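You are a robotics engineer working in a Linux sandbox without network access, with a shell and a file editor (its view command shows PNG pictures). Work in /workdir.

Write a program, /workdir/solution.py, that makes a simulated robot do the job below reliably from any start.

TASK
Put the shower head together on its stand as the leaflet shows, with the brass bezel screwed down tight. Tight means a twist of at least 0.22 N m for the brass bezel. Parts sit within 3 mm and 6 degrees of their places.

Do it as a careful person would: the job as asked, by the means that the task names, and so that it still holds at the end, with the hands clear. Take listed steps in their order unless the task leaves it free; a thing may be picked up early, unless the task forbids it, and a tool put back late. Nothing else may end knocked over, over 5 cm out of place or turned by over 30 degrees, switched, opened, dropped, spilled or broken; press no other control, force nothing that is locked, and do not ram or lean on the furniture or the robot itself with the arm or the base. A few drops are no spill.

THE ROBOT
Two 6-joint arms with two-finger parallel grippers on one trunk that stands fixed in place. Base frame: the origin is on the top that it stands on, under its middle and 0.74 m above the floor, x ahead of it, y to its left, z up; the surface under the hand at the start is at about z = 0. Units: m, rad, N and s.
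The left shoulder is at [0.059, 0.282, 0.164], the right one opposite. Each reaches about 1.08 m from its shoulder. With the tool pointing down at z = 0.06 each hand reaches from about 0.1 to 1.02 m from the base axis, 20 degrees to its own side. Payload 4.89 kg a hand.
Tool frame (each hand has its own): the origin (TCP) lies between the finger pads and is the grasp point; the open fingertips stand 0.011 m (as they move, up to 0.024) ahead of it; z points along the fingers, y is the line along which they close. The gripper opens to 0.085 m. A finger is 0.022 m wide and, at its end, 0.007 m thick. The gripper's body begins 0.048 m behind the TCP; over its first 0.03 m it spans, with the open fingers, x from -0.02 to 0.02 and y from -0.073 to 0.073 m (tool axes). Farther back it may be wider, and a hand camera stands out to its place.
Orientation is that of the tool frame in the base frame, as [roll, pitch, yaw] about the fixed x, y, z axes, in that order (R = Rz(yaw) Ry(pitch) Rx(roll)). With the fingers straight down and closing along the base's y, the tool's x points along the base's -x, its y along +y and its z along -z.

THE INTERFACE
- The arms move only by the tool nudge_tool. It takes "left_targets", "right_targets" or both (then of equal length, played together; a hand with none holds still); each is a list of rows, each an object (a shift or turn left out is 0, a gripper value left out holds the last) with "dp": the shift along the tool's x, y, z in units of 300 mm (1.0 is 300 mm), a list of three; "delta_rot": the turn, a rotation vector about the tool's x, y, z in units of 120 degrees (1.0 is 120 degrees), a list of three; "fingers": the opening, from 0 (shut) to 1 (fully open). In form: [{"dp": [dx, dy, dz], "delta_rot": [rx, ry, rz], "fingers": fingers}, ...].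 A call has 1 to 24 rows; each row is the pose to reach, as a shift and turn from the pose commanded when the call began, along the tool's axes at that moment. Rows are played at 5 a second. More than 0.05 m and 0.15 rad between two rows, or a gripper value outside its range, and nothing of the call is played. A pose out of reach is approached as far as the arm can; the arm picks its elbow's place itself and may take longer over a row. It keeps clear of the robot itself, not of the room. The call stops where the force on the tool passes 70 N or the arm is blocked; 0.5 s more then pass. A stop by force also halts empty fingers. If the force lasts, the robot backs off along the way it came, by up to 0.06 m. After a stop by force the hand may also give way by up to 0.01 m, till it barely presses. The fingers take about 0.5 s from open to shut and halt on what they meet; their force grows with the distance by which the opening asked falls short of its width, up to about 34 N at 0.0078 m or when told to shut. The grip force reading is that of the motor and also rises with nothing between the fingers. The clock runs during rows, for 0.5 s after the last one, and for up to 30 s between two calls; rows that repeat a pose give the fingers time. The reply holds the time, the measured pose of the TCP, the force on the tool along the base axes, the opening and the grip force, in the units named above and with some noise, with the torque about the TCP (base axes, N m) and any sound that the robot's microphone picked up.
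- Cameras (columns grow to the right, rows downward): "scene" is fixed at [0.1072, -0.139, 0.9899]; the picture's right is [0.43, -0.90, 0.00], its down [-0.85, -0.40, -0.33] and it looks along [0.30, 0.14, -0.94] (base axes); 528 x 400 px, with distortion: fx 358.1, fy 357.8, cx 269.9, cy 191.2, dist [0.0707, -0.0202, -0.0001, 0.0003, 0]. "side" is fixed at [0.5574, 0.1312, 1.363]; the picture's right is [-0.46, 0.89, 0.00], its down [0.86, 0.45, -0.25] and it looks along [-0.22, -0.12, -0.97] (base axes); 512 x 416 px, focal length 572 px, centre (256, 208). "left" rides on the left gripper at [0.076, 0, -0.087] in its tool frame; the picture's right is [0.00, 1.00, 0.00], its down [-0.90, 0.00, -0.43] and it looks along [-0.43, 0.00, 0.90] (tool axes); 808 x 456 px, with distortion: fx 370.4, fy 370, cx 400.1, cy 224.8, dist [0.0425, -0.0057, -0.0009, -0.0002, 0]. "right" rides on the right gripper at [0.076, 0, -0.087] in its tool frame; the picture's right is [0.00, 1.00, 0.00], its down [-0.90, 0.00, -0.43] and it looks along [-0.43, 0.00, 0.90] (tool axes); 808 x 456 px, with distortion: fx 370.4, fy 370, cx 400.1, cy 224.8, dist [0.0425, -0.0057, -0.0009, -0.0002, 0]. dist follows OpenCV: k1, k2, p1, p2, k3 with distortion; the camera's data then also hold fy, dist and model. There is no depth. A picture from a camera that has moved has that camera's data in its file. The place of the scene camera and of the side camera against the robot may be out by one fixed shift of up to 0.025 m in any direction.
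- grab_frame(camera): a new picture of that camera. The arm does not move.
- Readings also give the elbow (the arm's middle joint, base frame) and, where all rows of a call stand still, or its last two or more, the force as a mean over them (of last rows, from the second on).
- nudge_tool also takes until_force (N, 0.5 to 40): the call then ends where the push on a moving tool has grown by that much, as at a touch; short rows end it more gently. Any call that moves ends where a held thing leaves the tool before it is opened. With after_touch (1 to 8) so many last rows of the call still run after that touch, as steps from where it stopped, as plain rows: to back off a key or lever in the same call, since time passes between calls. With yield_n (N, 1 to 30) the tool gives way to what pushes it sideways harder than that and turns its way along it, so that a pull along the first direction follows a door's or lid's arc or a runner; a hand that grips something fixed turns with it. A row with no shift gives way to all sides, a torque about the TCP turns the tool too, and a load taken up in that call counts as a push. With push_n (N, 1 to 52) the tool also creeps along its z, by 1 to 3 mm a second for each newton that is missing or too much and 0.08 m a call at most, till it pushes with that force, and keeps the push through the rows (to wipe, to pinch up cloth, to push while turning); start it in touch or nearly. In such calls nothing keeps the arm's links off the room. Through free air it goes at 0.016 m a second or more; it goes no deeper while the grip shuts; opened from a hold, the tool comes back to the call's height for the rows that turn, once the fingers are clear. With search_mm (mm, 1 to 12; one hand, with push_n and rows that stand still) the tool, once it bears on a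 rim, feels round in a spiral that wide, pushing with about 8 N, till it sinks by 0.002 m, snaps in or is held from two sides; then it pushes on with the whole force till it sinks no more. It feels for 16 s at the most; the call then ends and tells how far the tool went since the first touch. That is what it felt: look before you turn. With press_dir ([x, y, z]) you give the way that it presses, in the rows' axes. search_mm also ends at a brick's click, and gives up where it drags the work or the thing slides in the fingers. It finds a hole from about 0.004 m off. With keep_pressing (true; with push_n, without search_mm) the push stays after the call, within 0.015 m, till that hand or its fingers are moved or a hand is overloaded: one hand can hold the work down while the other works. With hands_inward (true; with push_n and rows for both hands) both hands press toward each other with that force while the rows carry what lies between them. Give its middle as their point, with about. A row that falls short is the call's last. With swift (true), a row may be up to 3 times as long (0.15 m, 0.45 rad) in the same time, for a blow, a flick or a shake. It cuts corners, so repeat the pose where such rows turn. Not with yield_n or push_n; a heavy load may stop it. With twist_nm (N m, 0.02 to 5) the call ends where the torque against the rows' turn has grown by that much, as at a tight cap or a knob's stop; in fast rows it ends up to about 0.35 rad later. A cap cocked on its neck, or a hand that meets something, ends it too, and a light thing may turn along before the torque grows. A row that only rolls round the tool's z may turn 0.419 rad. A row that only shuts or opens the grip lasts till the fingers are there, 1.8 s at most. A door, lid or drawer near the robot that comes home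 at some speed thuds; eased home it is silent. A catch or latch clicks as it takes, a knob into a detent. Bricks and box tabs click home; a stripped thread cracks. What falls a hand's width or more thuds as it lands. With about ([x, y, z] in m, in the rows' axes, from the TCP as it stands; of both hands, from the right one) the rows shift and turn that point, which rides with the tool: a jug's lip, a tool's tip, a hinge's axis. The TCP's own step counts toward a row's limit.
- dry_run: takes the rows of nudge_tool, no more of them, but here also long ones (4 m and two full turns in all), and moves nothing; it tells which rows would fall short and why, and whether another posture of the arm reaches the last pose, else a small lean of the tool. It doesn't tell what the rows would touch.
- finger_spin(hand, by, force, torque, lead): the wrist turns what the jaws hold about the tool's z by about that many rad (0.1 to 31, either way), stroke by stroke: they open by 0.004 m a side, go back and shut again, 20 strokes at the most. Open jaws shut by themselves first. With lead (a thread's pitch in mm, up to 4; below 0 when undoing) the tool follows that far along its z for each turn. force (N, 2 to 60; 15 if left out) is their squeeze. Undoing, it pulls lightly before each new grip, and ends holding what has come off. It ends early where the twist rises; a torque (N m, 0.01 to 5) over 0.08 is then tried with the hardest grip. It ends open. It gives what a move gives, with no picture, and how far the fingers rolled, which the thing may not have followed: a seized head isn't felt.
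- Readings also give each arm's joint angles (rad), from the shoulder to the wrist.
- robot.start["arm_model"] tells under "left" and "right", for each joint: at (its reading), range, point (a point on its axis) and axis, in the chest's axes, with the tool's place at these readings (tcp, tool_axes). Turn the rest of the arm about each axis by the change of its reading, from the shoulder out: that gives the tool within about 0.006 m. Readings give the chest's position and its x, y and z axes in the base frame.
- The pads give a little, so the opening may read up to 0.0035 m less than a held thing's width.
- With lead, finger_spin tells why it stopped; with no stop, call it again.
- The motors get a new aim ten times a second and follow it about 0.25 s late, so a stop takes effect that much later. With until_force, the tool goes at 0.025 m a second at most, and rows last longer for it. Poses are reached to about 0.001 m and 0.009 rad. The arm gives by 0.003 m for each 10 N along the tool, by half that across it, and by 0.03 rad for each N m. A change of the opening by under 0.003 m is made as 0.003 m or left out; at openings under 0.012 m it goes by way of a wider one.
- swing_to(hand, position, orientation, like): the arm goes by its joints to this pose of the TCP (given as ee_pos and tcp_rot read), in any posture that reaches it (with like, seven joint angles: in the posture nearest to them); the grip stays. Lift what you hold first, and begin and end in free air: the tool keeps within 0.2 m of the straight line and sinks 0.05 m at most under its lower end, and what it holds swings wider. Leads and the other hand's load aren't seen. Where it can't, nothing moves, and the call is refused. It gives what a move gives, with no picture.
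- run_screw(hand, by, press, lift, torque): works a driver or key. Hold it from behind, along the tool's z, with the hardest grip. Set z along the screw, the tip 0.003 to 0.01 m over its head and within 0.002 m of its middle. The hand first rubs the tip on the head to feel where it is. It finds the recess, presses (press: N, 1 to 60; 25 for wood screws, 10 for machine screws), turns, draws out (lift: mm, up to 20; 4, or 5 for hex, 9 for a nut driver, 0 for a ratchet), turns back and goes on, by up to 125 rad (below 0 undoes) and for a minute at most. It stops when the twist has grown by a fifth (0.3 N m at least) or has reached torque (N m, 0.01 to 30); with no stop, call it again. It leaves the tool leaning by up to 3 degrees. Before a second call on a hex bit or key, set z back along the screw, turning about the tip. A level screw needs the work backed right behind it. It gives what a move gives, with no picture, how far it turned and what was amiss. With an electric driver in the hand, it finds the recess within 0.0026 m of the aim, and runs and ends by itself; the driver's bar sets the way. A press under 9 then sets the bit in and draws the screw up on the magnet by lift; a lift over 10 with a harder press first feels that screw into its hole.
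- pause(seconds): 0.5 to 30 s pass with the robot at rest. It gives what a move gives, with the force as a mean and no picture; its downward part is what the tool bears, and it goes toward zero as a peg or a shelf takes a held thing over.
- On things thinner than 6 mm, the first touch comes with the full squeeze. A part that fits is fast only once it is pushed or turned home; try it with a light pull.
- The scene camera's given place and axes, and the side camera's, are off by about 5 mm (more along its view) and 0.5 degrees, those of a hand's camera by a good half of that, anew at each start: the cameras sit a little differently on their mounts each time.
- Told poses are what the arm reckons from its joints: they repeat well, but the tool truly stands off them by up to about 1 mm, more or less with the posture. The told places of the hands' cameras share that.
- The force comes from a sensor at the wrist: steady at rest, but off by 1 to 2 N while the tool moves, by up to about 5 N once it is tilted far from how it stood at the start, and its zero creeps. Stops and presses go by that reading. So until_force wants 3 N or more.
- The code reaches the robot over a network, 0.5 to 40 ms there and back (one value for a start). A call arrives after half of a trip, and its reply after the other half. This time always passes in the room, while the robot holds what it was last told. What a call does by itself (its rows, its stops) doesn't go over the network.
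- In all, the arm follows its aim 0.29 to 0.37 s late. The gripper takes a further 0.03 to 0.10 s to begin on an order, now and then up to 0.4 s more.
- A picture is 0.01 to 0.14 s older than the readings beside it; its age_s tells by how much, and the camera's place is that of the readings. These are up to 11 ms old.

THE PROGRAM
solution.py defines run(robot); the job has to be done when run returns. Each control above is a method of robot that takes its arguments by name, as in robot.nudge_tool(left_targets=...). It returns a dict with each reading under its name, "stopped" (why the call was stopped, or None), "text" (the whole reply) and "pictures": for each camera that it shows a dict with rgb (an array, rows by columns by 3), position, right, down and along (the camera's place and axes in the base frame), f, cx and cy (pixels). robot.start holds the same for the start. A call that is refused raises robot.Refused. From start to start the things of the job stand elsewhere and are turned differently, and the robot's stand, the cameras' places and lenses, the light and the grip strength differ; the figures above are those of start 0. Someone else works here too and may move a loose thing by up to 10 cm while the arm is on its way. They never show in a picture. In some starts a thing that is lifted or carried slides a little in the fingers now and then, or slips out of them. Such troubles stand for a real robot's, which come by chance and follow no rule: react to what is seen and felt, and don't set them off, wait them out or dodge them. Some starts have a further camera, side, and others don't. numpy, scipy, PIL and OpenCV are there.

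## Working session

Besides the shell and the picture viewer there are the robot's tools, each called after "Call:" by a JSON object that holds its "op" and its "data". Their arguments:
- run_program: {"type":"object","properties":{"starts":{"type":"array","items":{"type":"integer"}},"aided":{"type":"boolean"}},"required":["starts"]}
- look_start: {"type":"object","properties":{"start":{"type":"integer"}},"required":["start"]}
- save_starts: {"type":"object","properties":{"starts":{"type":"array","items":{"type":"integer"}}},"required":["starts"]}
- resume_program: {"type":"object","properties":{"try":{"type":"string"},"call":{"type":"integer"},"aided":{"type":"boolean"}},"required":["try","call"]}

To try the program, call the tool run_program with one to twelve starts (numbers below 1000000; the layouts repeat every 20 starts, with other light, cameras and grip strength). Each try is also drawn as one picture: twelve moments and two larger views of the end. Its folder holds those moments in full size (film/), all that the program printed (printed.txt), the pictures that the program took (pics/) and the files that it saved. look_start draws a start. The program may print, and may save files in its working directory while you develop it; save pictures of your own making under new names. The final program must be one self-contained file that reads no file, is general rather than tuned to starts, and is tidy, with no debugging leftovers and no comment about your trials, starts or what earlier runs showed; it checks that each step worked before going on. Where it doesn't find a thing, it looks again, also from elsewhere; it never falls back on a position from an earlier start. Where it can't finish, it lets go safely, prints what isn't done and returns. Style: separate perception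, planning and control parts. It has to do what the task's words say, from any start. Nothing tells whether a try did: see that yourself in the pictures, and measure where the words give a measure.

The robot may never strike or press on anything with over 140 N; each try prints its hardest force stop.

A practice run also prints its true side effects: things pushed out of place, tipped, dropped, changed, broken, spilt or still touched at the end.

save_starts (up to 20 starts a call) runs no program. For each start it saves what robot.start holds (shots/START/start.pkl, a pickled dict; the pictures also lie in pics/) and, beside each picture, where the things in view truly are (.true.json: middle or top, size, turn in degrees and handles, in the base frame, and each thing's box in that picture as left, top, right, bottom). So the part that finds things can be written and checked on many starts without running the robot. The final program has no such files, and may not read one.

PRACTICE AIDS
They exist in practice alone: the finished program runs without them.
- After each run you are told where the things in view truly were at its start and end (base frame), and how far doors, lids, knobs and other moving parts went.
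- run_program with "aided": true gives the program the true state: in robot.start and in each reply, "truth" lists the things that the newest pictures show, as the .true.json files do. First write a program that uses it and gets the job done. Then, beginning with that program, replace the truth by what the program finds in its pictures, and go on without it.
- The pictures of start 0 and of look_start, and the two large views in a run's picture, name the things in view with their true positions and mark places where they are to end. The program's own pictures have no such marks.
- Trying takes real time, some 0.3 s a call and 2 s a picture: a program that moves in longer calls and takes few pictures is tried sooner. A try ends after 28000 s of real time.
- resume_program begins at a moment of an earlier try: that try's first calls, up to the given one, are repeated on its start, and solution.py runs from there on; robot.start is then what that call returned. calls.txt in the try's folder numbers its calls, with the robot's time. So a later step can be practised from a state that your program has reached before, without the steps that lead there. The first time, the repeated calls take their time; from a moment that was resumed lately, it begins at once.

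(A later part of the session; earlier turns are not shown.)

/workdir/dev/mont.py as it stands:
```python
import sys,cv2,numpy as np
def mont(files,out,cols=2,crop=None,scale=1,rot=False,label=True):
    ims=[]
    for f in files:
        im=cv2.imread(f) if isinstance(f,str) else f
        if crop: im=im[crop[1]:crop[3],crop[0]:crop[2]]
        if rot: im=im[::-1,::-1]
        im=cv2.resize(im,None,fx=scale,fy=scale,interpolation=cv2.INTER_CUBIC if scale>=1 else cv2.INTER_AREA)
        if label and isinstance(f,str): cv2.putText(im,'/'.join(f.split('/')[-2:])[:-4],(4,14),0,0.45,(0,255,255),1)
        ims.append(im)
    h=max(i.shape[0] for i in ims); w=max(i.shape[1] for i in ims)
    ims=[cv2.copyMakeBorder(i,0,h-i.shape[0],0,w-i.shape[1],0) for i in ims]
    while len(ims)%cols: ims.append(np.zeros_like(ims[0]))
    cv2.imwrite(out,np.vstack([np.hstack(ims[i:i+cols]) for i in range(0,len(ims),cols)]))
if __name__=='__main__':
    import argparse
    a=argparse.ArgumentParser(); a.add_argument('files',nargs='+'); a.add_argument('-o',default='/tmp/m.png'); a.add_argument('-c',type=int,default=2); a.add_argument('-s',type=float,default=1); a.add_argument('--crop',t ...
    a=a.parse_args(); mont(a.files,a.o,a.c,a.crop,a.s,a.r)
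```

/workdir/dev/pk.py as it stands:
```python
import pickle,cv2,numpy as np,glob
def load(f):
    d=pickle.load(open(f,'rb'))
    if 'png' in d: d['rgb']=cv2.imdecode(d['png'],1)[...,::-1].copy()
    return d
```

```bash
cd /workdir && cat src/c_planning.py && cat src/d_control.py && cat dev/shim.py && cat dev/t.py
```

```text
# ======================================================================================
# Planning
# ======================================================================================

FULLY_OPEN = 0.085
TRAVEL_Z = 0.18          # the TCP passes over everything on the mat at this height
LOOK_BACK = 0.048        # the last look at a part is taken from this far above its grip
RING_LEAN = np.radians(38)
RING_OPENING = 11 * MM
PLATE_TOP, HEAD_TOP = 0.028, 0.127


@dataclass(frozen=True)
class Part:
    shape: Shape
    width: float          # the opening of a good grip
    grip_height: float    # of the fingertips above the part's foot
    seat_z: float         # of the foot, when the part has been put on
    store_z: float = MAT_Z


PARTS = (Part(FILTER, 0.0121, 7 * MM, 0.0960),
         Part(SWIRL, 0.0201, 9.5 * MM, 0.0997),
         Part(NOZZLE, 0.0420, 7.5 * MM, 0.1110),
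         Part(RING, 0.0045, 0.0, 0.1020, store_z=0.019),
         Part(BEZEL, 0.0590, 5.5 * MM, 0.1120))


def attitude(yaw=0.0, tilt=(0.0, 0.0)):
    return axes_of(pose_at((0, 0, 0), tilt, yaw)) @ FINGERS_DOWN


def yaw_and_tilt(axes):
    tilt = tilt_of(-axes[:, 2])
    level = turn([*-tilt, 0]) @ axes @ FINGERS_DOWN
    return np.arctan2(level[1, 0], level[0, 0]), tilt


def between(start, end, step, turn_step=0.14):
    """Tool poses on the straight way from start to end; the yaw never passes the wrist's stop."""
    (yaw0, tilt0), (yaw1, tilt1) = yaw_and_tilt(start[1]), yaw_and_tilt(end[1])
    shift, swing = end[0] - start[0], abs(yaw1 - yaw0) + np.linalg.norm(tilt1 - tilt0)
    count = max(1, int(np.ceil(max(np.linalg.norm(shift) / step, swing / turn_step))))
    return [(start[0] + k * shift, attitude(yaw0 + k * (yaw1 - yaw0), tilt0 + k * (tilt1 - tilt0)))
            for k in np.arange(1, count + 1) / count]


def raised(tool, by):
    return tool[0] + by * UP, tool[1]


def at_travel_height(tool):
    return raised(tool, max(TRAVEL_Z - tool[0][2], 0.0))


@dataclass(frozen=True)
class Hold:
    """How a part sits in a hand: its foot and its axis in the tool frame."""
    foot: np.ndarray
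    axis: np.ndarray

    @classmethod
    def of(cls, pose, tool):
        tcp, axes = tool
        return cls((pose[:3] - tcp) @ axes, axes_of(pose)[:, 2] @ axes)

    def pose(self, tool):
        """Where the part is when the tool stands so."""
        tcp, axes = tool
        return pose_at(tcp + axes @ self.foot, tilt_of(axes @ self.axis))

    def tool(self, pose, yaw):
        """Where the tool has to stand for the part to have this pose."""
        axes = attitude(yaw, pose[3:5]) @ turn([*tilt_of(-self.axis), 0]).T
        return pose[:3] - axes @ self.foot, axes


def wall_hold(side, lean, radius, height, opening=RING_OPENING):
    """A grip across the ring's wall, the inner pad's edge at this radius and height of the ring."""
    up = np.array([0, -side * np.sin(lean), -np.cos(lean)])
    out = np.array([0, side * np.cos(lean), -np.sin(lean)])
    edge = np.array([0, -side * opening / 2, tip_ahead(opening)])
    return Hold(edge - radius * out - height * up, up)


def on_holder(ring):
    return ring[2] > 0.016 and np.linalg.norm(ring[3:5]) < 0.07 and ring[2] < 0.023


def holds_for(part, pose):
    """The ways to take the part. On its holder the ring can only be taken with a leaning hand."""
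    if part.shape is not RING:
        return [Hold((tip_ahead(part.width) + part.grip_height) * UP, -UP)]
    if on_holder(pose):
        return [wall_hold(side, RING_LEAN, 22.5 * MM, 2 * MM) for side in (1, -1)]
    return [wall_hold(side, 0.0, 22.5 * MM, 0.0) for side in (1, -1)]


def approach_opening(part):
    return RING_OPENING if part.shape is RING else part.width + 0.012


def hand_hull(opening):
    """Points on the surface of the fingers, the gripper and its camera, in the tool frame."""
    inner, tip = opening / 2, tip_ahead(opening)
    boxes = [((-0.011, 0.011), (inner, inner + 0.007), (tip, tip - 0.02)),
             ((-0.014, 0.014), (inner, inner + 0.018), (tip - 0.02, tip - 0.035)),
             ((-0.02, 0.02), (0, min(inner + 0.036, 0.073)), (tip - 0.035, -0.048)),
             ((-0.02, 0.02), (0, 0.073), (-0.048, -0.078)),
             ((-0.06, 0.045), (0, 0.045), (-0.078, -0.2)),
             ((0.045, 0.1), (0, 0.04), (-0.072, -0.115))]
    half = np.vstack([box_corners(*(np.linspace(a, b, 2 + int(abs(b - a) / 0.011)) for a, b in box))
                      for box in boxes])
    return np.vstack([half, half * [1, -1, 1]])


@dataclass
class Layout:
    """What is known of the table: the mat's limits, the stand and the loose things."""
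    x_limits: tuple
    y_limits: tuple
    stand: np.ndarray
    loose: dict

    def clearance(self, tool, opening, target=None):
        """The least distance from the hand to the stand, the leaflet and the other things."""
        points = tool[0] + hand_hull(opening) @ tool[1].T
        x, z = points[:, 0], points[:, 2]

        def beside(distance, top):
            return np.maximum(distance, z - top).min()

        local = (points - self.stand[:3]) @ axes_of(self.stand)
        gaps = [beside(np.abs(local[:, :2]).max(1) - 0.07, PLATE_TOP),
                beside(np.hypot(local[:, 0], local[:, 1]) - 0.031, HEAD_TOP),
                beside(0.94 * (self.x_limits[1] + 0.02 + 0.36 * z - x), 0.27)]
        gaps += [beside(np.linalg.norm(points[:, :2] - pose[:2], axis=1) - shape.radius, pose[2] + shape.height)
                 for shape, pose in self.loose.items() if shape is not target]
        return min(gaps)

    def sides_for(self, place):
        """The hands, the one on this place's side of the stand first."""
        return ('left', 'right') if place[1] > self.stand[1] / 2 else ('right', 'left')


def ranked_grasps(layout, part, pose):
    """The (hold, yaw) pairs that keep the hand off everything, the roomiest and plainest first."""
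    options = []
    for hold in holds_for(part, pose):
        for yaw in np.radians(np.arange(-135, 136, 15)):
            grip = hold.tool(pose, yaw)
            room = min(layout.clearance(grip, approach_opening(part), part.shape),
                       layout.clearance(raised(grip, LOOK_BACK), FULLY_OPEN, part.shape))
            if room > 0:
                options.append((min(room, 0.012) - 0.001 * abs(yaw), hold, yaw))
    return [(hold, yaw) for _, hold, yaw in sorted(options, key=lambda option: -option[0])]


def carry_way(hold, pose, yaw, stand, place_yaw):
    """The tool's poses from above the part, by its grip, to its place on the stand."""
    grip = hold.tool(pose, yaw)
    put = hold.tool(pose_at((*stand[:2], 0.105)), place_yaw)
    return [at_travel_height(grip), grip, at_travel_height(grip), at_travel_height(put), put]


def parking_pose(side):
    """Out of the other hand's way, with the whole mat in its camera's view."""
    return np.array([0.275, 0.33 if side == 'left' else -0.33, 0.52]), attitude(tilt=(0, 0.11))


def lookouts(layout):
    """Further places from which to look for a thing, which between them see round the stand."""
    x, y = np.mean(layout.x_limits), np.mean(layout.y_limits)
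    return [(np.array([x + dx, y + dy, 0.3]), attitude())
            for dy in (0.13, -0.13, 0.36, -0.36) for dx in (-0.08, 0.04)]


# ======================================================================================
# Control
# ======================================================================================

class Setback(Exception):
    """A step did not work out and may be tried again."""


class Hand:
    """One arm with its gripper and its camera."""

    def __init__(self, robot, side):
        self.robot, self.side = robot, side
        self.readings = dict(robot.start)
        self.mount = np.zeros(6)
        self.stand = None         # the stand's pose as this arm reckons it

    def read(self, name):
        return np.array(self.readings[f'{self.side}_{name}'])

    @property
    def tool(self):
        return self.read('ee_pos'), Rotation.from_euler('xyz', self.read('tcp_rot')).as_matrix()

    @property
    def opening(self):
        return float(self.read('opening'))

    @property
    def roll_room(self):
        """How far the wrist can still roll, forward and back."""
        return self.readings[f"{self.side} joints allow a turn about the tool's z of"]

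    def look(self):
        picture = self.robot.grab_frame(camera=self.side)['pictures'][self.side]
        return View(picture, *self.tool, self.opening, self.mount)

    def rows_to(self, poses):
        tcp, axes = self.tool
        return [{'dp': ((place - tcp) @ axes / 0.3).tolist(),
                 'delta_rot': (Rotation.from_matrix(axes.T @ turned).as_rotvec() / np.radians(120)).tolist()}
                for place, turned in poses]

    def can_follow(self, poses):
        path = [step for start, end in zip([self.tool, *poses], poses) for step in between(start, end, 1.0, 1.5)]
        try:
            reply = self.robot.dry_run(**{f'{self.side}_targets': self.rows_to(path)})
        except self.robot.Refused:
            return False
        return not reply.get(f'{self.side} hand would fall short')

    def play(self, rows, **options):
        """Play the rows; tells why they were stopped, or None."""
        try:
            self.readings.update(self.robot.nudge_tool(**{f'{self.side}_targets': rows}, **options))
        except self.robot.Refused as refusal:
            raise Setback(f'the {self.side} arm refused a move: {refusal}') from refusal
        return self.readings['stopped']

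    def feel(self, tool, force=None, step=0.004, **options):
        """Go straight toward this pose; tells why the hand stopped before it, or None."""
        if force:
            options['until_force'] = force
        for _ in range(6):
            path = between(self.tool, tool, step)
            stopped = self.play(self.rows_to(path[:24]), **options)
            if stopped or len(path) <= 24:
                break
        return stopped

    def move(self, tool, step=0.046, force=None):
        stopped = self.feel(tool, force, step)
        if stopped or np.linalg.norm(self.tool[0] - tool[0]) > 0.006:
            raise Setback(f'the {self.side} hand did not get through: {stopped or "out of reach"}')

    def shift(self, by, force=None, step=0.002):
        """Shift by this vector; with a force, tells whether something was touched on the way."""
        tcp, axes = self.tool
        return self.feel((tcp + by, axes), force, step) is not None

    def settle(self, tool):
        """Correct the small error that a move leaves."""
        for _ in range(8):
            tcp, axes = self.tool
            twist = Rotation.from_matrix(axes @ tool[1].T).as_rotvec()
            if np.linalg.norm((tcp - tool[0]) * [1, 1, 0.4]) < 0.28 * MM and np.linalg.norm(twist[:2]) < 0.008:
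                break
            self.move(tool)

    def rise(self):
        if self.tool[0][2] < TRAVEL_Z - 0.01:
            self.move(at_travel_height(self.tool))

    def travel(self, tool):
        """Go to this pose, over the top of everything unless it is close by."""
        tcp, axes = self.tool
        if np.linalg.norm((tcp - tool[0])[:2]) > 0.015 or np.abs(axes - tool[1]).max() > 0.15:
            self.rise()
            if tool[0][2] < TRAVEL_Z - 0.03:
                self.move(at_travel_height(tool))
        self.move(tool)

    def park(self):
        if np.linalg.norm(self.tool[0] - parking_pose(self.side)[0]) > 0.01:
            self.travel(parking_pose(self.side))

    def grip(self, opening):
        return self.play([{'fingers': float(np.clip(opening / FULLY_OPEN, 0, 1))}])

    def roll(self, angle, step=0.41, **options):
        """Roll about the tool's z; tells how far the wrist went."""
        before = self.read('joint angles')[6]
        count = int(np.clip(np.ceil(abs(angle) / step), 1, 24))
        angle = np.clip(angle, -count * step, count * step)
        self.play([{'delta_rot': [0, 0, float(angle * k / count / np.radians(120))]} for k in range(1, count + 1)],
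                  **options)
        return self.read('joint angles')[6] - before


LOOSE_SPREAD = (0.004, 0.004, 0.004, 0.13, 0.13, 0)
HELD_SPREAD = (0.002, 0.002, 0.002, 0.05, 0.05, 0)
SEATED_SPREAD = (0.001, 0.001, 0.003, 0.08, 0.08, 0)
THREAD_PITCH, THREAD_TURNS = 2 * MM, 3.0
GOAL_TWIST = 0.36


class Job:
    """The steps of the leaflet, each with its check."""

    def __init__(self, robot):
        self.hands = {side: Hand(robot, side) for side in ('left', 'right')}
        self.layout = None

    # ---- finding things

    def overview(self):
        for hand in self.hands.values():
            hand.park()
        return [hand.look() for hand in self.hands.values()]

    def further_views(self):
        for tool in lookouts(self.layout):
            hand = self.hands[self.layout.sides_for(tool[0])[0]]
            self.make_room_for(hand)
            if hand.can_follow([tool]):
                hand.travel(tool)
                yield hand.look()

    def make_room_for(self, hand):
        for other in self.hands.values():
            if other is not hand:
                other.park()

    def begin(self):
        """Lift the hands over the leaflet, find the mat and the stand, and check both cameras on it."""
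        for hand in self.hands.values():
            hand.move(raised(hand.tool, max(0.42 - hand.tool[0][2], 0)))
        views = self.overview()
        limits = find_mat(views)
        if limits is None:
            raise Setback('the mat is not in view')
        found = [s for view in views for s in spot(view, STAND, *limits, MAT_Z)[:1]]
        stand = max(found, key=lambda sighting: sighting.quality).pose
        self.layout = Layout(*limits, stand, {})
        for hand in self.hands.values():
            self.make_room_for(hand)
            views = []
            for yaw in np.radians((-80, 0, 80)):
                hand.travel((np.array([*stand[:2], 0.165]), attitude(yaw)))
                views.append(hand.look())
            stand, hand.mount = calibrate(views, stand)
            self.layout.stand = hand.stand = stand

    def search(self, part, wanted):
        """The rough pose of the part; the places of the other wanted parts are noted on the way."""
        views = self.overview()
        self.layout.loose = find_parts(views, wanted, self.layout)
        if part.shape not in self.layout.loose:
            for view in self.further_views():
                self.layout.loose.update(find_parts([view], wanted, self.layout))
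                if part.shape in self.layout.loose:
                    break
            else:
                raise Setback('it is nowhere to be seen')
        return self.layout.loose[part.shape]

    # ---- taking a part

    def choose_grasp(self, part, pose):
        grasps = ranked_grasps(self.layout, part, pose)
        for side in self.layout.sides_for(pose):
            hand = self.hands[side]
            self.make_room_for(hand)
            up = [at_travel_height(hand.tool)]
            for hold, yaw in grasps:
                if not hand.can_follow(up + carry_way(hold, pose, yaw, hand.stand, yaw)[:3]):
                    continue
                for place_yaw in sorted({yaw, 0.0, 0.8, -0.8, 1.6, -1.6}, key=lambda other: abs(other - yaw)):
                    if hand.can_follow(up + carry_way(hold, pose, yaw, hand.stand, place_yaw)):
                        return hand, hold, yaw, place_yaw
        raise Setback('no hand can get at it')

    def take(self, part, pose):
        """Look at the part from close by until it stays put, and grip it."""
        for _ in range(4):
            hand, hold, yaw, place_yaw = self.choose_grasp(part, pose)
            hand.travel(raised(hold.tool(pose, yaw), LOOK_BACK))
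            view, stand = hand.look(), [(STAND, hand.stand)]
            seen = measure([view], part.shape, pose, LOOSE_SPREAD, stand)
            if seen.quality * likeness(view, part.shape, seen.pose, stand) < 0.5:
                raise Setback('it is no longer where it was seen')
            change, pose = seen.pose - pose, seen.pose
            if np.linalg.norm(change[:3]) < 0.006 and np.linalg.norm(change[3:5]) < 0.09:
                break
        if np.linalg.norm(pose[3:5]) < 0.04:
            pose[3:5] = 0
        hand.grip(approach_opening(part))
        if part.shape is RING:
            pose = self.pinch_ring(hand, hold, yaw, pose, view)
        else:
            hand.move(raised(hold.tool(pose, yaw), 0.022))
            hand.move(hold.tool(pose, yaw), step=0.004, force=6)
            hand.grip(part.width - 0.008)
        self.check_grip(hand, part)
        return hand, Hold.of(pose, hand.tool), place_yaw

    def pinch_ring(self, hand, hold, yaw, ring, view):
        """Feel the inner finger into the groove between the holder's boss and the ring, and pinch."""
        side = -np.sign(hold.axis[1])
        holder = measure([view], PUCK, pose_at(ring[:3] - 0.009 * UP), (0.0015, 0.0015, 0.0002, 0, 0, 0))
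        hold = wall_hold(side, RING_LEAN, 22.5 * MM, 11 * MM, hand.opening)
        tool = hold.tool(holder.pose, yaw)
        across, along = side * tool[1][:, 1], tool[1][:, 2]
        out = unit(across * [1, 1, 0])
        hand.move(raised(tool, 4 * MM), step=0.02)
        hand.settle(raised(tool, 4 * MM))
        if not hand.shift(-7 * MM * UP, force=3, step=0.5 * MM):
            raise Setback('the finger did not meet the holder')
        hand.shift(2.5 * MM * out + 0.3 * MM * UP, step=MM)
        hand.shift(3 * MM * along, force=3, step=0.3 * MM)
        hand.shift(-(hand.opening - 4.3 * MM) / 2 * across, step=MM)
        hand.grip(0)
        return pose_at(ring[:3] + 1.5 * MM * out)

    @staticmethod
    def check_grip(hand, part):
        if abs(hand.opening - part.width) > 0.003:
            raise Setback(f'the fingers stand at {hand.opening / MM:.1f} mm, so they do not hold it')

    # ---- putting a part on

    def carry(self, hand, part, hold, yaw):
        """Bring the part over the stand; tells how it sits in the hand there."""
        hand.move(raised(hand.tool, 0.008), step=0.003)
        hand.move(at_travel_height(hand.tool), step=0.03)
        hand.move(hold.tool(pose_at((*hand.stand[:2], 0.15)), yaw), step=0.03)
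        self.check_grip(hand, part)
        seen = measure([hand.look()], part.shape, hold.pose(hand.tool), HELD_SPREAD)
        if seen.quality < 0.35:
            raise Setback('it is not to be seen in the hand')
        return Hold.of(seen.pose, hand.tool)

    def lower(self, hand, part, hold, yaw):
        """Lower the part on the stand's axis until it rests; tells the height of its foot."""
        entry_z = 0.133 if part.shape in (RING, BEZEL) else 0.122
        above = hold.tool(pose_at((*hand.stand[:2], entry_z)), yaw)
        hand.move(above, step=0.01)
        hand.settle(above)
        hand.look()
        hand.shift((part.seat_z - entry_z - 0.004) * UP, force=3 if part.shape is RING else 4,
                   step=0.001 if part.shape is RING else 0.002)
        return hold.pose(hand.tool)[2]

    def let_go(self, hand, part):
        hand.shift(MM * UP)
        hand.grip(0.013 if part.shape is RING else part.width + 0.006)

    def inspect(self, hand, part, z):
        """The part's pose on the stand."""
        hand.shift(0.035 * UP, step=0.01)
        hand.grip(FULLY_OPEN)
        hand.travel((np.array([*hand.stand[:2], 0.175]), attitude(yaw_and_tilt(hand.tool[1])[0])))
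        others = [(STAND, hand.stand)] + [(NOZZLE, pose_at((*hand.stand[:2], 0.111)))] * (part.shape is RING)
        return measure([hand.look()], part.shape, pose_at((*hand.stand[:2], z)), SEATED_SPREAD, others)

    def screw_down(self, hand):
        """Turn the bezel home stroke by stroke: quickly while it runs free, slowly at the end."""
        start = np.array([*hand.stand[:2], 0.112 + 0.0055 + tip_ahead(0.059)])
        turned = 0.0

        def regrip():
            hand.grip(0.069)
            hand.roll(hand.roll_room[1] + 0.2)
            hand.settle((start - THREAD_PITCH * turned / (2 * np.pi) * UP, attitude(yaw_and_tilt(hand.tool[1])[0])))
            hand.look()
            hand.grip(0.055)

        regrip()
        free = 2 * np.pi * THREAD_TURNS - 0.6
        while turned < free - 0.05:
            turned += hand.roll(min(hand.roll_room[0] - 0.1, free - turned), push_n=4, twist_nm=0.3)
            if hand.readings['stopped']:
                break
            if hand.roll_room[0] < 1.2:
                regrip()
        while not hand.readings['stopped'] and turned < free + 2 * np.pi:
            if hand.roll_room[0] < 0.9:
                regrip()
            turned += hand.roll(0.7, step=0.03, twist_nm=0.22)
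        for _ in range(8):
            twist = hand.read('wrist_torque')[2]
            if twist > GOAL_TWIST:
                break
            turned += hand.roll(np.radians(1.0))
        print(f'bezel: {turned / (2 * np.pi):.2f} turns, {twist:.2f} N m')
        hand.grip(0.07)

    def put_on(self, part, wanted):
        hand, hold, yaw = self.take(part, self.search(part, wanted))
        hold = self.carry(hand, part, hold, yaw)
        z = self.lower(hand, part, hold, yaw)
        print(f'{part.shape.name}: foot at {z:.4f}')
        self.let_go(hand, part)
        if part.shape is BEZEL:
            self.screw_down(hand)
        seen = self.inspect(hand, part, 0.106 if part.shape is BEZEL else part.seat_z)
        print('   seen', seen)

    def recover(self):
        for hand in self.hands.values():
            if hand.opening < FULLY_OPEN - 0.003:
                hand.grip(hand.opening + 0.008)
                hand.rise()
                hand.grip(FULLY_OPEN)


def run(robot):
    job = Job(robot)
    job.begin()
    for index, part in enumerate(PARTS):
        for attempt in range(3):
            try:
                job.put_on(part, PARTS[index:])
                break
            except Setback as setback:
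                print(f'{part.shape.name}: {setback}')
                job.recover()
        else:
            break
    for hand in job.hands.values():
        hand.park()


# ---- development shim
import pickle as _pk, sys as _sys, time as _time
np.set_printoptions(precision=4, suppress=True, linewidth=220)
_N = [0]; _T0 = _time.time(); _LAST = {}
def _caller(n=2):
    f = _sys._getframe(n); names = []
    while f and len(names) < 3:
        if not f.f_code.co_name.startswith(('<', '_')): names.append(f.f_code.co_name)
        f = f.f_back
    return names
def _look(self):
    reply = self.robot.grab_frame(camera=self.side); picture = reply['pictures'][self.side]; _N[0] += 1
    d = dict(picture); rgb = d.pop('rgb'); name = 'v%03d_%s' % (_N[0], _caller()[0]); _LAST['truth'] = reply.get('truth')
    d.update(tcp=self.tool[0], R=self.tool[1], truth=reply.get('truth'), opening=self.opening, side=self.side, mount=self.mount, stand=self.stand, png=cv2.imencode('.png', rgb[..., ::-1])[1])
    _pk.dump(d, open(name + '.pkl', 'wb')); _LAST['name'] = name
    print('  look', name, self.side, 't=%.0f real=%.0f' % (self.readings['clock'], _time.time() - _T0))
    return View(picture, *self.tool, self.opening, self.mount)
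Hand.look = _look
_measure = measure
def measure(views, shape, guess, spread, others=()):
    s = _measure(views, shape, guess, spread, others)
    if _caller()[0] != 'calibrate':
        t = [(t['centre'], t['foot_top_z'], t['tilt']) for t in _LAST.get('truth') or [] if t['name'] == shape.name]
        print('  measure', _caller()[0], shape.name, 'q=%.2f' % s.quality, s.pose[:3], 'tilt', np.degrees(s.pose[3:5]).round(1), 'vs guess', ((s.pose - guess)[:3] * 1e3).round(1), 'truth', t)
        _pk.dump(dict(view=_LAST['name'], shape=shape.name, guess=guess, pose=s.pose, q=s.quality, caller=_caller()[0]), open('m_%s_%s.pkl' % (_LAST['name'], shape.name[:3]), 'wb'))
    return s
_play = Hand.play
def _logged(self, rows, **options):
    stopped = _play(self, rows, **options); r = self.readings
    notes = [l[:110] for l in r['text'].split('\n') if l and not l.startswith(('left_', 'right_', 'chest', 'clock', 'head')) and 'joints allow' not in l]
    print('    %.1f %s %s n=%d %s p=%s yaw=%.0f F=%s Tz=%.2f w=%.1f %s' % (r['clock'], self.side[0], '<'.join(_caller()), len(rows), options or '', (self.tool[0] * 1e3).round(1), np.degrees(yaw_and_tilt(self.tool[1])[0]), self.read('wrist_force'), self.read('wrist_torque')[2], self.opening * 1e3, notes or ''))
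    return stopped
Hand.play = _logged
import sys,glob,os,time; sys.path.insert(0,'/workdir/dev')
from pk import load
from mont import mont
for f in sorted(glob.glob('/workdir/src/[a-c]_*.py')): exec(compile(open(f).read(),f,'exec'))
np.set_printoptions(precision=2,suppress=True,linewidth=200)
def V(f,mount=np.zeros(6)):
    d=load(f); v=View(d,d['tcp'],d['R'],float(d['opening']),mount); v.d=d; return v
RUNS=[r for r in sorted(glob.glob('/workdir/runs/02[678]_*')) if os.path.exists(r+'/stand_right_80.pkl')]
def truth(r):
    T={}
    for s in('left','right'):
        for t in load(f'{r}/survey_{s}.pkl')['truth']: T[t['name']]=t
    T['stand']=np.array(T['sealing ring']['centre'])*[1,1,0]+[0.02,0.205,0.01]
    return T
def draw(v,things,half=None,sc=3,gain=1.0,others=()):
    im=np.clip(v.rgb[...,::-1]*255*gain,0,255).astype(np.uint8); im[v.free==0,2]+=40
    c=v.project(things[0][1][:3]+UP*things[0][0].height/2) if half else None
    if half:
        M=np.array([[sc,0,(half-c[0])*sc],[0,sc,(half-c[1])*sc]]); im=cv2.warpAffine(im,M,(2*half*sc,2*half*sc),flags=cv2.INTER_CUBIC)
    else: M=np.array([[sc,0,0],[0,sc,0.]]); im=cv2.warpAffine(im,M,(808*sc,456*sc),flags=cv2.INTER_CUBIC)
    for sh,p in things:
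        for u in v.project(placed(visible_edges(v,sh,p,others)[0],p)): cv2.circle(im,tuple(np.round(M@[*u,1]).astype(int)),1,(0,255,0),-1)
    return im
def VV(f):
    d=load(f); v=View(d,d['tcp'],d['R'],float(d['opening']),d['mount']); v.d=d; return v
def M(f):
    import pickle
    m=pickle.load(open(f,'rb')); v=VV(os.path.dirname(f)+'/'+m['view']+'.pkl'); m['sh']=[s for s in(FILTER,SWIRL,NOZZLE,RING,BEZEL,PUCK,STAND) if s.name==m['shape']][0]; return m,v
```

```bash
cd /workdir && ls; ls dev; ls runs | tail -20; cat dev/x1.py; ls *.png dev/*.png /tmp/*.png 2>/dev/null | head -50
```

```text
dev
pics
runs
shots
solution.py
src
start0
build.sh
c1.py
c2.py
e1.py
e10.py
e11.py
e12.py
e13.py
e14.py
e15.py
e16.py
e17.py
e2.py
e3.py
e4.py
e5.py
e6.py
e7.py
e8.py
e9.py
geo.py
lib0.py
lib1.py
mont.py
pk.py
shim.py
t.py
t1.py
t2.py
t3.py
t4.py
t5.py
t6.py
t7.py
x1.py
027_start106
027_start107
027_start108
027_start109
028_start110
028_start112
028_start113
028_start114
028_start115
028_start116
028_start117
028_start119
028_start121
028_start123
028_start124
028_start131
029_start140
029_start151
029_start158
030_start140

np.set_printoptions(precision=1, suppress=True, linewidth=220)
def run(robot):
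    H=Hand(robot,'right'); H.move(raised(H.tool,0.1)); H.move((np.array([0.33,-0.03,0.25]),attitude()))
    p0,R0=H.tool; cmd=np.zeros(3); rng=np.random.default_rng(0)
    def go(ds):
        nonlocal cmd
        H.play([{'dp':(np.array(d)*1e-3@R0/0.3).tolist()} for d in ds]); cmd=cmd+ds[-1]; return (H.tool[0]-p0)*1e3-cmd
    for ax in range(3):
        e=np.eye(3)[ax]; L=[]
        for s in [0.2]*15+[-0.2]*15: L.append(go([s*e]))
        print('steps',ax); print(np.array(L).T)
    for name,f in(('plain3',lambda d:[d]),('slow',lambda d:[d*k/8 for k in range(1,9)]),('hold',lambda d:[d]*6),
                  ('dither',lambda d:[d+a*np.array([1,1,1]) for a in(3,3,-2,-2,1.2,1.2,-.7,-.7,0,0)]),
                  ('fromabove',lambda d:[d+np.array([3,3,6])]*2+[d+np.array([1.5,1.5,3]),d,d])):
        L=[]
        for k in range(14):
            d=rng.normal(0,2,3)-cmd; L.append(go(f(d)))
        print(name,np.mean(L,0),np.std(L,0).round(2).tolist()); print(np.array(L).T)
/tmp/m.png
/tmp/m0.png
/tmp/m1.png
/tmp/m2.png
```

View /workdir/start0/pics/000_scene.png

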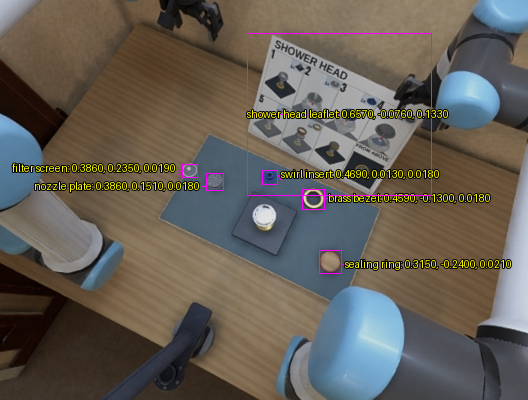

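```bash
cd /workdir && ls shots | head -30; ls shots/1 shots/1/pics; ls pics | head; cat dev/mont.py dev/pk.py; ls runs/029_start140 | head -80
```

```text
0
1
10
11
12
13
14
15
16
17
18
19
2
3
4
5
6
7
8
9
shots/1:
pics
start.pkl

shots/1/pics:
000_left.json
000_left.png
000_left.true.json
000_right.json
000_right.png
000_right.true.json
000_scene.json
000_scene.png
000_scene.true.json
000_side.json
000_side.png
000_side.true.json
import sys,cv2,numpy as np
def mont(files,out,cols=2,crop=None,scale=1,rot=False,label=True):
    ims=[]
    for f in files:
        im=cv2.imread(f) if isinstance(f,str) else f
        if crop: im=im[crop[1]:crop[3],crop[0]:crop[2]]
        if rot: im=im[::-1,::-1]
        im=cv2.resize(im,None,fx=scale,fy=scale,interpolation=cv2.INTER_CUBIC if scale>=1 else cv2.INTER_AREA)
        if label and isinstance(f,str): cv2.putText(im,'/'.join(f.split('/')[-2:])[:-4],(4,14),0,0.45,(0,255,255),1)
        ims.append(im)
    h=max(i.shape[0] for i in ims); w=max(i.shape[1] for i in ims)
    ims=[cv2.copyMakeBorder(i,0,h-i.shape[0],0,w-i.shape[1],0) for i in ims]
    while len(ims)%cols: ims.append(np.zeros_like(ims[0]))
    cv2.imwrite(out,np.vstack([np.hstack(ims[i:i+cols]) for i in range(0,len(ims),cols)]))
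if __name__=='__main__':
    import argparse
    a=argparse.ArgumentParser(); a.add_argument('files',nargs='+'); a.add_argument('-o',default='/tmp/m.png'); a.add_argument('-c',type=int,default=2); a.add_argument('-s',type=float,default=1); a.add_argument('--crop',type=int,nargs=4); a.add_argument('-r',action='store_true')
    a=a.parse_args(); mont(a.files,a.o,a.c,a.crop,a.s,a.r)
import pickle,cv2,numpy as np,glob
def load(f):
    d=pickle.load(open(f,'rb'))
    if 'png' in d: d['rgb']=cv2.imdecode(d['png'],1)[...,::-1].copy()
    return d
calls.txt
film
film.png
m_v011_take_fil.pkl
m_v012_carry_fil.pkl
m_v014_inspect_fil.pkl
m_v017_take_swi.pkl
m_v018_carry_swi.pkl
m_v020_inspect_swi.pkl
m_v023_take_noz.pkl
m_v024_carry_noz.pkl
m_v026_inspect_noz.pkl
m_v029_take_hol.pkl
m_v029_take_sea.pkl
m_v030_carry_sea.pkl
m_v032_inspect_sea.pkl
m_v035_take_bra.pkl
m_v036_carry_bra.pkl
m_v042_inspect_bra.pkl
pics
printed.txt
solution.py
v001_overview.pkl
v002_overview.pkl
v003_begin.pkl
v004_begin.pkl
v005_begin.pkl
v006_begin.pkl
v007_begin.pkl
v008_begin.pkl
v009_overview.pkl
v010_overview.pkl
v011_take.pkl
v012_carry.pkl
v013_lower.pkl
v014_inspect.pkl
v015_overview.pkl
v016_overview.pkl
v017_take.pkl
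v018_carry.pkl
v019_lower.pkl
v020_inspect.pkl
v021_overview.pkl
v022_overview.pkl
v023_take.pkl
v024_carry.pkl
v025_lower.pkl
v026_inspect.pkl
v027_overview.pkl
v028_overview.pkl
v029_take.pkl
v030_carry.pkl
v031_lower.pkl
v032_inspect.pkl
v033_overview.pkl
v034_overview.pkl
v035_take.pkl
v036_carry.pkl
v037_lower.pkl
v038_regrip.pkl
v039_regrip.pkl
v040_regrip.pkl
v041_regrip.pkl
v042_inspect.pkl
```

```bash
cd /workdir && grep -n -A32 "look v0.*take" runs/029_start151/printed.txt | grep -B3 -A28 "sealing ring q" | cut -c1-260 | head -120
```

```text
127-  look v027_overview left t=136 real=204
--
131:  look v029_take right t=142 real=212
132-  measure take sealing ring q=1.00 [ 0.2153 -0.2891  0.0183] tilt [-0.7  0.2] vs guess [-1.9  1.2 -0.7] truth [([0.215, -0.29, 0.021], [0.019, 0.023], 0)]
133-    143.0 r grip<take<put_on n=1  p=[ 253.7 -269.6   84.8] yaw=-60 F=[-0.1  0.2 -3.4] Tz=0.02 w=10.8 ['head pan, tilt: [-0.112, 1.11]']
134-  measure pinch_ring holder of the ring q=0.98 [ 0.2154 -0.2888  0.0096] tilt [0. 0.] vs guess [0.1 0.3 0.3] truth []
135-    144.4 r feel<move<pinch_ring n=3  p=[ 251.9 -267.4   40.2] yaw=-60 F=[-0.3 -0.3 -3.9] Tz=-0.01 w=10.8 ['head pan, tilt: [-0.112, 1.11]']
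136-    145.2 r feel<move<settle n=1  p=[ 251.9 -268.4   40.5] yaw=-60 F=[-0.4 -0.1 -3.9] Tz=0.01 w=10.8 ['head pan, tilt: [-0.112, 1.11]']
137-    145.9 r feel<move<settle n=1  p=[ 251.  -267.2   40.3] yaw=-60 F=[ 0.  -0.5 -3.7] Tz=-0.05 w=10.8 ['head pan, tilt: [-0.112, 1.11]']
138-    146.7 r feel<move<settle n=1  p=[ 251.6 -268.3   41.4] yaw=-60 F=[ 0.1  0.  -3.8] Tz=0.00 w=10.8 ['head pan, tilt: [-0.112, 1.11]']
139-    147.5 r feel<move<settle n=1  p=[ 251.9 -268.4   40.3] yaw=-60 F=[ 0.1  0.4 -4.1] Tz=0.02 w=10.8 ['head pan, tilt: [-0.112, 1.11]']
140-    148.3 r feel<move<settle n=1  p=[ 252.  -267.3   40.5] yaw=-60 F=[ 0.1 -0.3 -3.8] Tz=-0.03 w=10.8 ['head pan, tilt: [-0.112, 1.11]']
141-    149.1 r feel<move<settle n=1  p=[ 251.1 -268.1   40.1] yaw=-60 F=[-0.1 -0.1 -4.1] Tz=0.01 w=10.8 ['head pan, tilt: [-0.112, 1.11]']
142-    149.9 r feel<move<settle n=1  p=[ 251.8 -268.2   41.1] yaw=-60 F=[-0.3  0.4 -4.2] Tz=0.04 w=10.8 ['head pan, tilt: [-0.112, 1.11]']
143-    150.7 r feel<move<settle n=1  p=[ 252.1 -267.1   40.2] yaw=-60 F=[-0.4  0.2 -4.4] Tz=0.03 w=10.8 ['head pan, tilt: [-0.112, 1.11]']
144-    152.9 r feel<shift<pinch_ring n=14 {'until_force': 3} p=[ 252.2 -267.3   37.1] yaw=-60 F=[ 0.4 -0.2 -3.3] Tz=-0.04 w=11.2 ['head pan, tilt: [-0.112, 1.11]', 'stopped in row 8 (right hand): the force on the tool changed by as much as was asked; the comm
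145-    154.1 r feel<shift<pinch_ring n=3  p=[ 253.3 -266.4   37.3] yaw=-60 F=[-0.3  0.4 -3.9] Tz=0.03 w=11.2 ['head pan, tilt: [-0.112, 1.11]']
146-    155.7 r feel<shift<pinch_ring n=10 {'until_force': 3} p=[ 253.6 -266.2   37.2] yaw=-60 F=[ 0.   0.1 -3.2] Tz=-0.01 w=11.2 ['head pan, tilt: [-0.112, 1.11]', 'stopped in row 6 (right hand): the force on the tool changed by as much as was asked; the comm
147-    157.1 r feel<shift<pinch_ring n=4  p=[ 251.2 -268.2   39.5] yaw=-60 F=[-0.3  0.  -4.3] Tz=0.00 w=10.8 ['head pan, tilt: [-0.112, 1.11]']
148-    158.1 r grip<pinch_ring<take n=1  p=[ 251.6 -267.6   40.4] yaw=-60 F=[ 0.6  0.8 -0.4] Tz=-0.01 w=0.0 ['head pan, tilt: [-0.112, 1.11]']
149-sealing ring: the fingers stand at 0.0 mm, so they do not hold it
150-    159.1 r grip<recover<run n=1  p=[ 251.6 -267.9   39.1] yaw=-60 F=[ 0.1  0.4 -3.8] Tz=0.02 w=7.9 ['head pan, tilt: [-0.112, 1.11]']
151-    160.5 r feel<move<rise n=4  p=[ 250.9 -268.6  180. ] yaw=-60 F=[-0.1  0.1 -4. ] Tz=0.01 w=7.9 ['head pan, tilt: [-0.112, 1.11]']
152-    161.7 r grip<recover<run n=1  p=[ 251.  -268.6  180.1] yaw=-60 F=[ 0.1  0.2 -4.1] Tz=0.01 w=85.1 ['head pan, tilt: [-0.112, 1.11]']
153-    164.7 r feel<move<travel n=12  p=[ 275.7 -330.8  520.4] yaw=0 F=[-0.3  0.3 -0.9] Tz=0.00 w=85.1 ['head pan, tilt: [-0.112, 1.11]']
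154-  look v030_overview left t=136 real=249
155-  look v031_overview right t=165 real=250
156-    168.2 r feel<move<travel n=9  p=[ 236.  -257.1  179.4] yaw=-30 F=[ 0.   0.2 -2.7] Tz=0.00 w=85.1 ['head pan, tilt: [-0.112, 1.11]']
157-    169.4 r feel<move<travel n=3  p=[ 235.  -256.6   85. ] yaw=-30 F=[ 0.  -0.1 -2.9] Tz=0.02 w=85.1 ['head pan, tilt: [-0.112, 1.11]']
158:  look v032_take right t=169 real=256
159-  measure take sealing ring q=0.99 [ 0.2126 -0.2891  0.0188] tilt [-0.4 -0.4] vs guess [-1.6  4.2 -0.2] truth [([0.212, -0.29, 0.021], [0.019, 0.023], 0)]
160-    170.9 r grip<take<put_on n=1  p=[ 235.2 -256.9   84.8] yaw=-30 F=[-0.2 -0.3 -2.3] Tz=0.01 w=10.8 ['head pan, tilt: [-0.112, 1.11]']
161-  measure pinch_ring holder of the ring q=0.96 [ 0.2153 -0.2893  0.0097] tilt [0. 0.] vs guess [ 2.7 -0.2 -0. ] truth []
162-    172.2 r feel<move<pinch_ring n=3  p=[ 235.5 -253.2   41. ] yaw=-30 F=[-0.1 -0.5 -2.7] Tz=0.01 w=10.8 ['head pan, tilt: [-0.112, 1.11]']
163-    172.9 r feel<move<settle n=1  p=[ 236.7 -253.2   40.9] yaw=-30 F=[ 0.   0.2 -2.9] Tz=0.03 w=10.8 ['head pan, tilt: [-0.112, 1.11]']
164-    173.7 r feel<move<settle n=1  p=[ 235.6 -253.2   40.8] yaw=-30 F=[-0.3  0.  -2.7] Tz=0.03 w=10.8 ['head pan, tilt: [-0.112, 1.11]']
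165-    174.5 r feel<move<settle n=1  p=[ 236.5 -252.3   40.8] yaw=-30 F=[-0.6  0.1 -2.7] Tz=0.04 w=10.8 ['head pan, tilt: [-0.112, 1.11]']
166-    175.3 r feel<move<settle n=1  p=[ 236.7 -253.2   40.6] yaw=-30 F=[-0.2  0.1 -2.7] Tz=0.01 w=10.8 ['head pan, tilt: [-0.112, 1.11]']
167-    176.1 r feel<move<settle n=1  p=[ 235.4 -253.1   40.7] yaw=-30 F=[ 0.1 -0.3 -2.9] Tz=-0.02 w=10.8 ['head pan, tilt: [-0.112, 1.11]']
168-    176.9 r feel<move<settle n=1  p=[ 236.8 -253.4   40.6] yaw=-30 F=[-0.1  0.1 -2.6] Tz=0.00 w=10.8 ['head pan, tilt: [-0.112, 1.11]']
169-    177.7 r feel<move<settle n=1  p=[ 235.8 -253.2   40.6] yaw=-30 F=[-0.5  0.4 -3.1] Tz=0.04 w=10.8 ['head pan, tilt: [-0.112, 1.11]']
170-    178.5 r feel<move<settle n=1  p=[ 236.9 -253.4   40.7] yaw=-30 F=[ 0.1  0.  -2.8] Tz=-0.02 w=10.8 ['head pan, tilt: [-0.112, 1.11]']
171-    181.0 r feel<shift<pinch_ring n=14 {'until_force': 3} p=[ 236.9 -253.    37.3] yaw=-30 F=[-0.1  0.1 -2.1] Tz=0.02 w=11.2 ['head pan, tilt: [-0.112, 1.11]', 'stopped in row 10 (right hand): the force on the tool changed by as much as was asked; the comm
172-    182.2 r feel<shift<pinch_ring n=3  p=[ 237.4 -250.7   37.4] yaw=-30 F=[ 0.1 -0.5 -2.5] Tz=-0.02 w=11.2 ['head pan, tilt: [-0.112, 1.11]']
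173-    183.8 r feel<shift<pinch_ring n=10 {'until_force': 3} p=[ 237.5 -250.9   37.4] yaw=-30 F=[ 0.  -0.6 -2.4] Tz=-0.01 w=11.2 ['head pan, tilt: [-0.112, 1.11]', 'stopped in row 5 (right hand): the force on the tool changed by as much as was asked; the comm
174-    185.2 r feel<shift<pinch_ring n=4  p=[ 236.2 -252.5   39.5] yaw=-30 F=[ 0.  -0.2 -3.1] Tz=-0.02 w=10.8 ['head pan, tilt: [-0.112, 1.11]']
175-    186.2 r grip<pinch_ring<take n=1  p=[ 236.5 -252.5   40. ] yaw=-30 F=[-0.3  1.5 -1.3] Tz=-0.02 w=0.0 ['head pan, tilt: [-0.112, 1.11]']
176-sealing ring: the fingers stand at 0.0 mm, so they do not hold it
177-    187.2 r grip<recover<run n=1  p=[ 236.4 -252.5   39. ] yaw=-30 F=[-0.1  0.  -2.8] Tz=0.01 w=7.9 ['head pan, tilt: [-0.112, 1.11]']
178-    188.6 r feel<move<rise n=4  p=[ 236.3 -253.2  180.5] yaw=-30 F=[-0.2 -0.4 -2.8] Tz=0.01 w=7.9 ['head pan, tilt: [-0.112, 1.11]']
179-    189.8 r grip<recover<run n=1  p=[ 236.4 -253.2  180.4] yaw=-30 F=[-0.3 -0.4 -2.8] Tz=0.01 w=84.8 ['head pan, tilt: [-0.112, 1.11]']
180-    192.2 r feel<move<travel n=9  p=[ 275.8 -330.7  519.7] yaw=0 F=[-0.5  0.2 -0.9] Tz=0.01 w=84.8 ['head pan, tilt: [-0.112, 1.11]']
181-  look v033_overview left t=136 real=293
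182-  look v034_overview right t=192 real=294
183-    196.2 r feel<move<travel n=12  p=[ 245.2 -271.7  179.8] yaw=-60 F=[ 0.   0.2 -3.8] Tz=0.00 w=84.8 ['head pan, tilt: [-0.112, 1.11]']
184-    197.4 r feel<move<travel n=3  p=[ 247.2 -269.6   84.6] yaw=-60 F=[-0.1 -0.1 -3.7] Tz=-0.02 w=84.8 ['head pan, tilt: [-0.112, 1.11]']
185:  look v035_take right t=197 real=302
186-  measure take sealing ring q=1.00 [ 0.2139 -0.2917  0.0186] tilt [-0.3 -0.1] vs guess [ 3.  -0.9 -0.4] truth [([0.214, -0.293, 0.021], [0.019, 0.023], 0)]
187-    199.0 r grip<take<put_on n=1  p=[ 247.1 -269.6   84.9] yaw=-60 F=[-0.1  0.1 -3.8] Tz=0.01 w=11.2 ['head pan, tilt: [-0.112, 1.11]']
188-  measure pinch_ring holder of the ring q=0.96 [ 0.2152 -0.2893  0.0095] tilt [0. 0.] vs guess [ 1.3  2.4 -0.1] truth []
189-    200.3 r feel<move<pinch_ring n=3  p=[ 251.7 -267.9   40.3] yaw=-60 F=[-0.1  0.3 -3.8] Tz=0.04 w=11.2 ['head pan, tilt: [-0.112, 1.11]']
190-    201.1 r feel<move<settle n=1  p=[ 251.7 -267.9   40.3] yaw=-60 F=[-0.5  0.1 -3.6] Tz=0.04 w=11.2 ['head pan, tilt: [-0.112, 1.11]']
191-    201.9 r feel<move<settle n=1  p=[ 251.6 -269.1   40.1] yaw=-60 F=[-0.4  0.3 -3.8] Tz=0.05 w=11.2 ['head pan, tilt: [-0.112, 1.11]']
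192-    202.7 r feel<move<settle n=1  p=[ 251.8 -268.1   41.4] yaw=-60 F=[-0.1  0.2 -4. ] Tz=0.03 w=11.2 ['head pan, tilt: [-0.112, 1.11]']
193-    203.5 r feel<move<settle n=1  p=[ 251.7 -268.1   40.3] yaw=-60 F=[-0.4 -0.3 -4. ] Tz=0.00 w=11.2 ['head pan, tilt: [-0.112, 1.11]']
194-    205.5 r feel<shift<pinch_ring n=14 {'until_force': 3} p=[ 251.8 -268.2   37.4] yaw=-60 F=[-0.3 -0.1 -2.6] Tz=0.02 w=11.2 ['head pan, tilt: [-0.112, 1.11]', 'stopped in row 7 (right hand): the force on the tool changed by as much as was asked; the comma
195-    206.7 r feel<shift<pinch_ring n=3  p=[ 253.1 -266.9   37.3] yaw=-60 F=[-0.3  0.4 -3.9] Tz=0.04 w=11.2 ['head pan, tilt: [-0.112, 1.11]']
196-    208.4 r feel<shift<pinch_ring n=10 {'until_force': 3} p=[ 253.2 -267.    37.3] yaw=-60 F=[-0.3  0.  -3.8] Tz=0.04 w=11.2 ['head pan, tilt: [-0.112, 1.11]', 'stopped in row 6 (right hand): the force on the tool changed by as much as was asked; the comma
197-    209.8 r feel<shift<pinch_ring n=4  p=[ 251.4 -268.8   39.4] yaw=-60 F=[-0.2 -0.1 -3.6] Tz=-0.01 w=11.2 ['head pan, tilt: [-0.112, 1.11]']
198-    210.8 r grip<pinch_ring<take n=1  p=[ 251.9 -268.6   39.9] yaw=-60 F=[ 0.5  0.7 -1.3] Tz=0.03 w=0.0 ['head pan, tilt: [-0.112, 1.11]']
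199-sealing ring: the fingers stand at 0.0 mm, so they do not hold it
200-    211.8 r grip<recover<run n=1  p=[ 251.1 -268.3   38.9] yaw=-60 F=[-0.1  0.  -4.1] Tz=0.01 w=7.9 ['head pan, tilt: [-0.112, 1.11]']
201-    213.2 r feel<move<rise n=4  p=[ 250.9 -268.7  181.2] yaw=-60 F=[-0.3  0.7 -4.4] Tz=0.05 w=7.9 ['head pan, tilt: [-0.112, 1.11]']
202-    214.5 r grip<recover<run n=1  p=[ 251.  -268.6  180.9] yaw=-60 F=[-0.2  0.5 -4.3] Tz=0.04 w=85.1 ['head pan, tilt: [-0.112, 1.11]']
203-    217.5 r feel<move<travel n=12  p=[ 275.4 -331.2  519.8] yaw=0 F=[-0.3  0.7 -0.8] Tz=-0.01 w=85.1 ['head pan, tilt: [-0.112, 1.11]']
```

```bash
cd /workdir && python3 - <<'E'
import json,cv2,numpy as np,glob,sys
sys.path.insert(0,'dev')
from mont import mont
ims=[]
for s in range(20):
    t=json.load(open(f'shots/{s}/pics/000_scene.true.json'))
    th=t if isinstance(t,list) else t.get('things',t)
    for x in th:
        if 'leaflet' in x['name']:
            b=[v for k,v in x.items() if 'box' in k][0]
            im=cv2.imread(f'shots/{s}/pics/000_scene.png')[max(int(b[1]),0):int(b[3]),max(int(b[0]),0):int(b[2])]
            ims.append(cv2.resize(im,(380,330),interpolation=cv2.INTER_CUBIC))
mont(ims,'/tmp/m.png',5)
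print(len(ims))
E
```

```text
20
```

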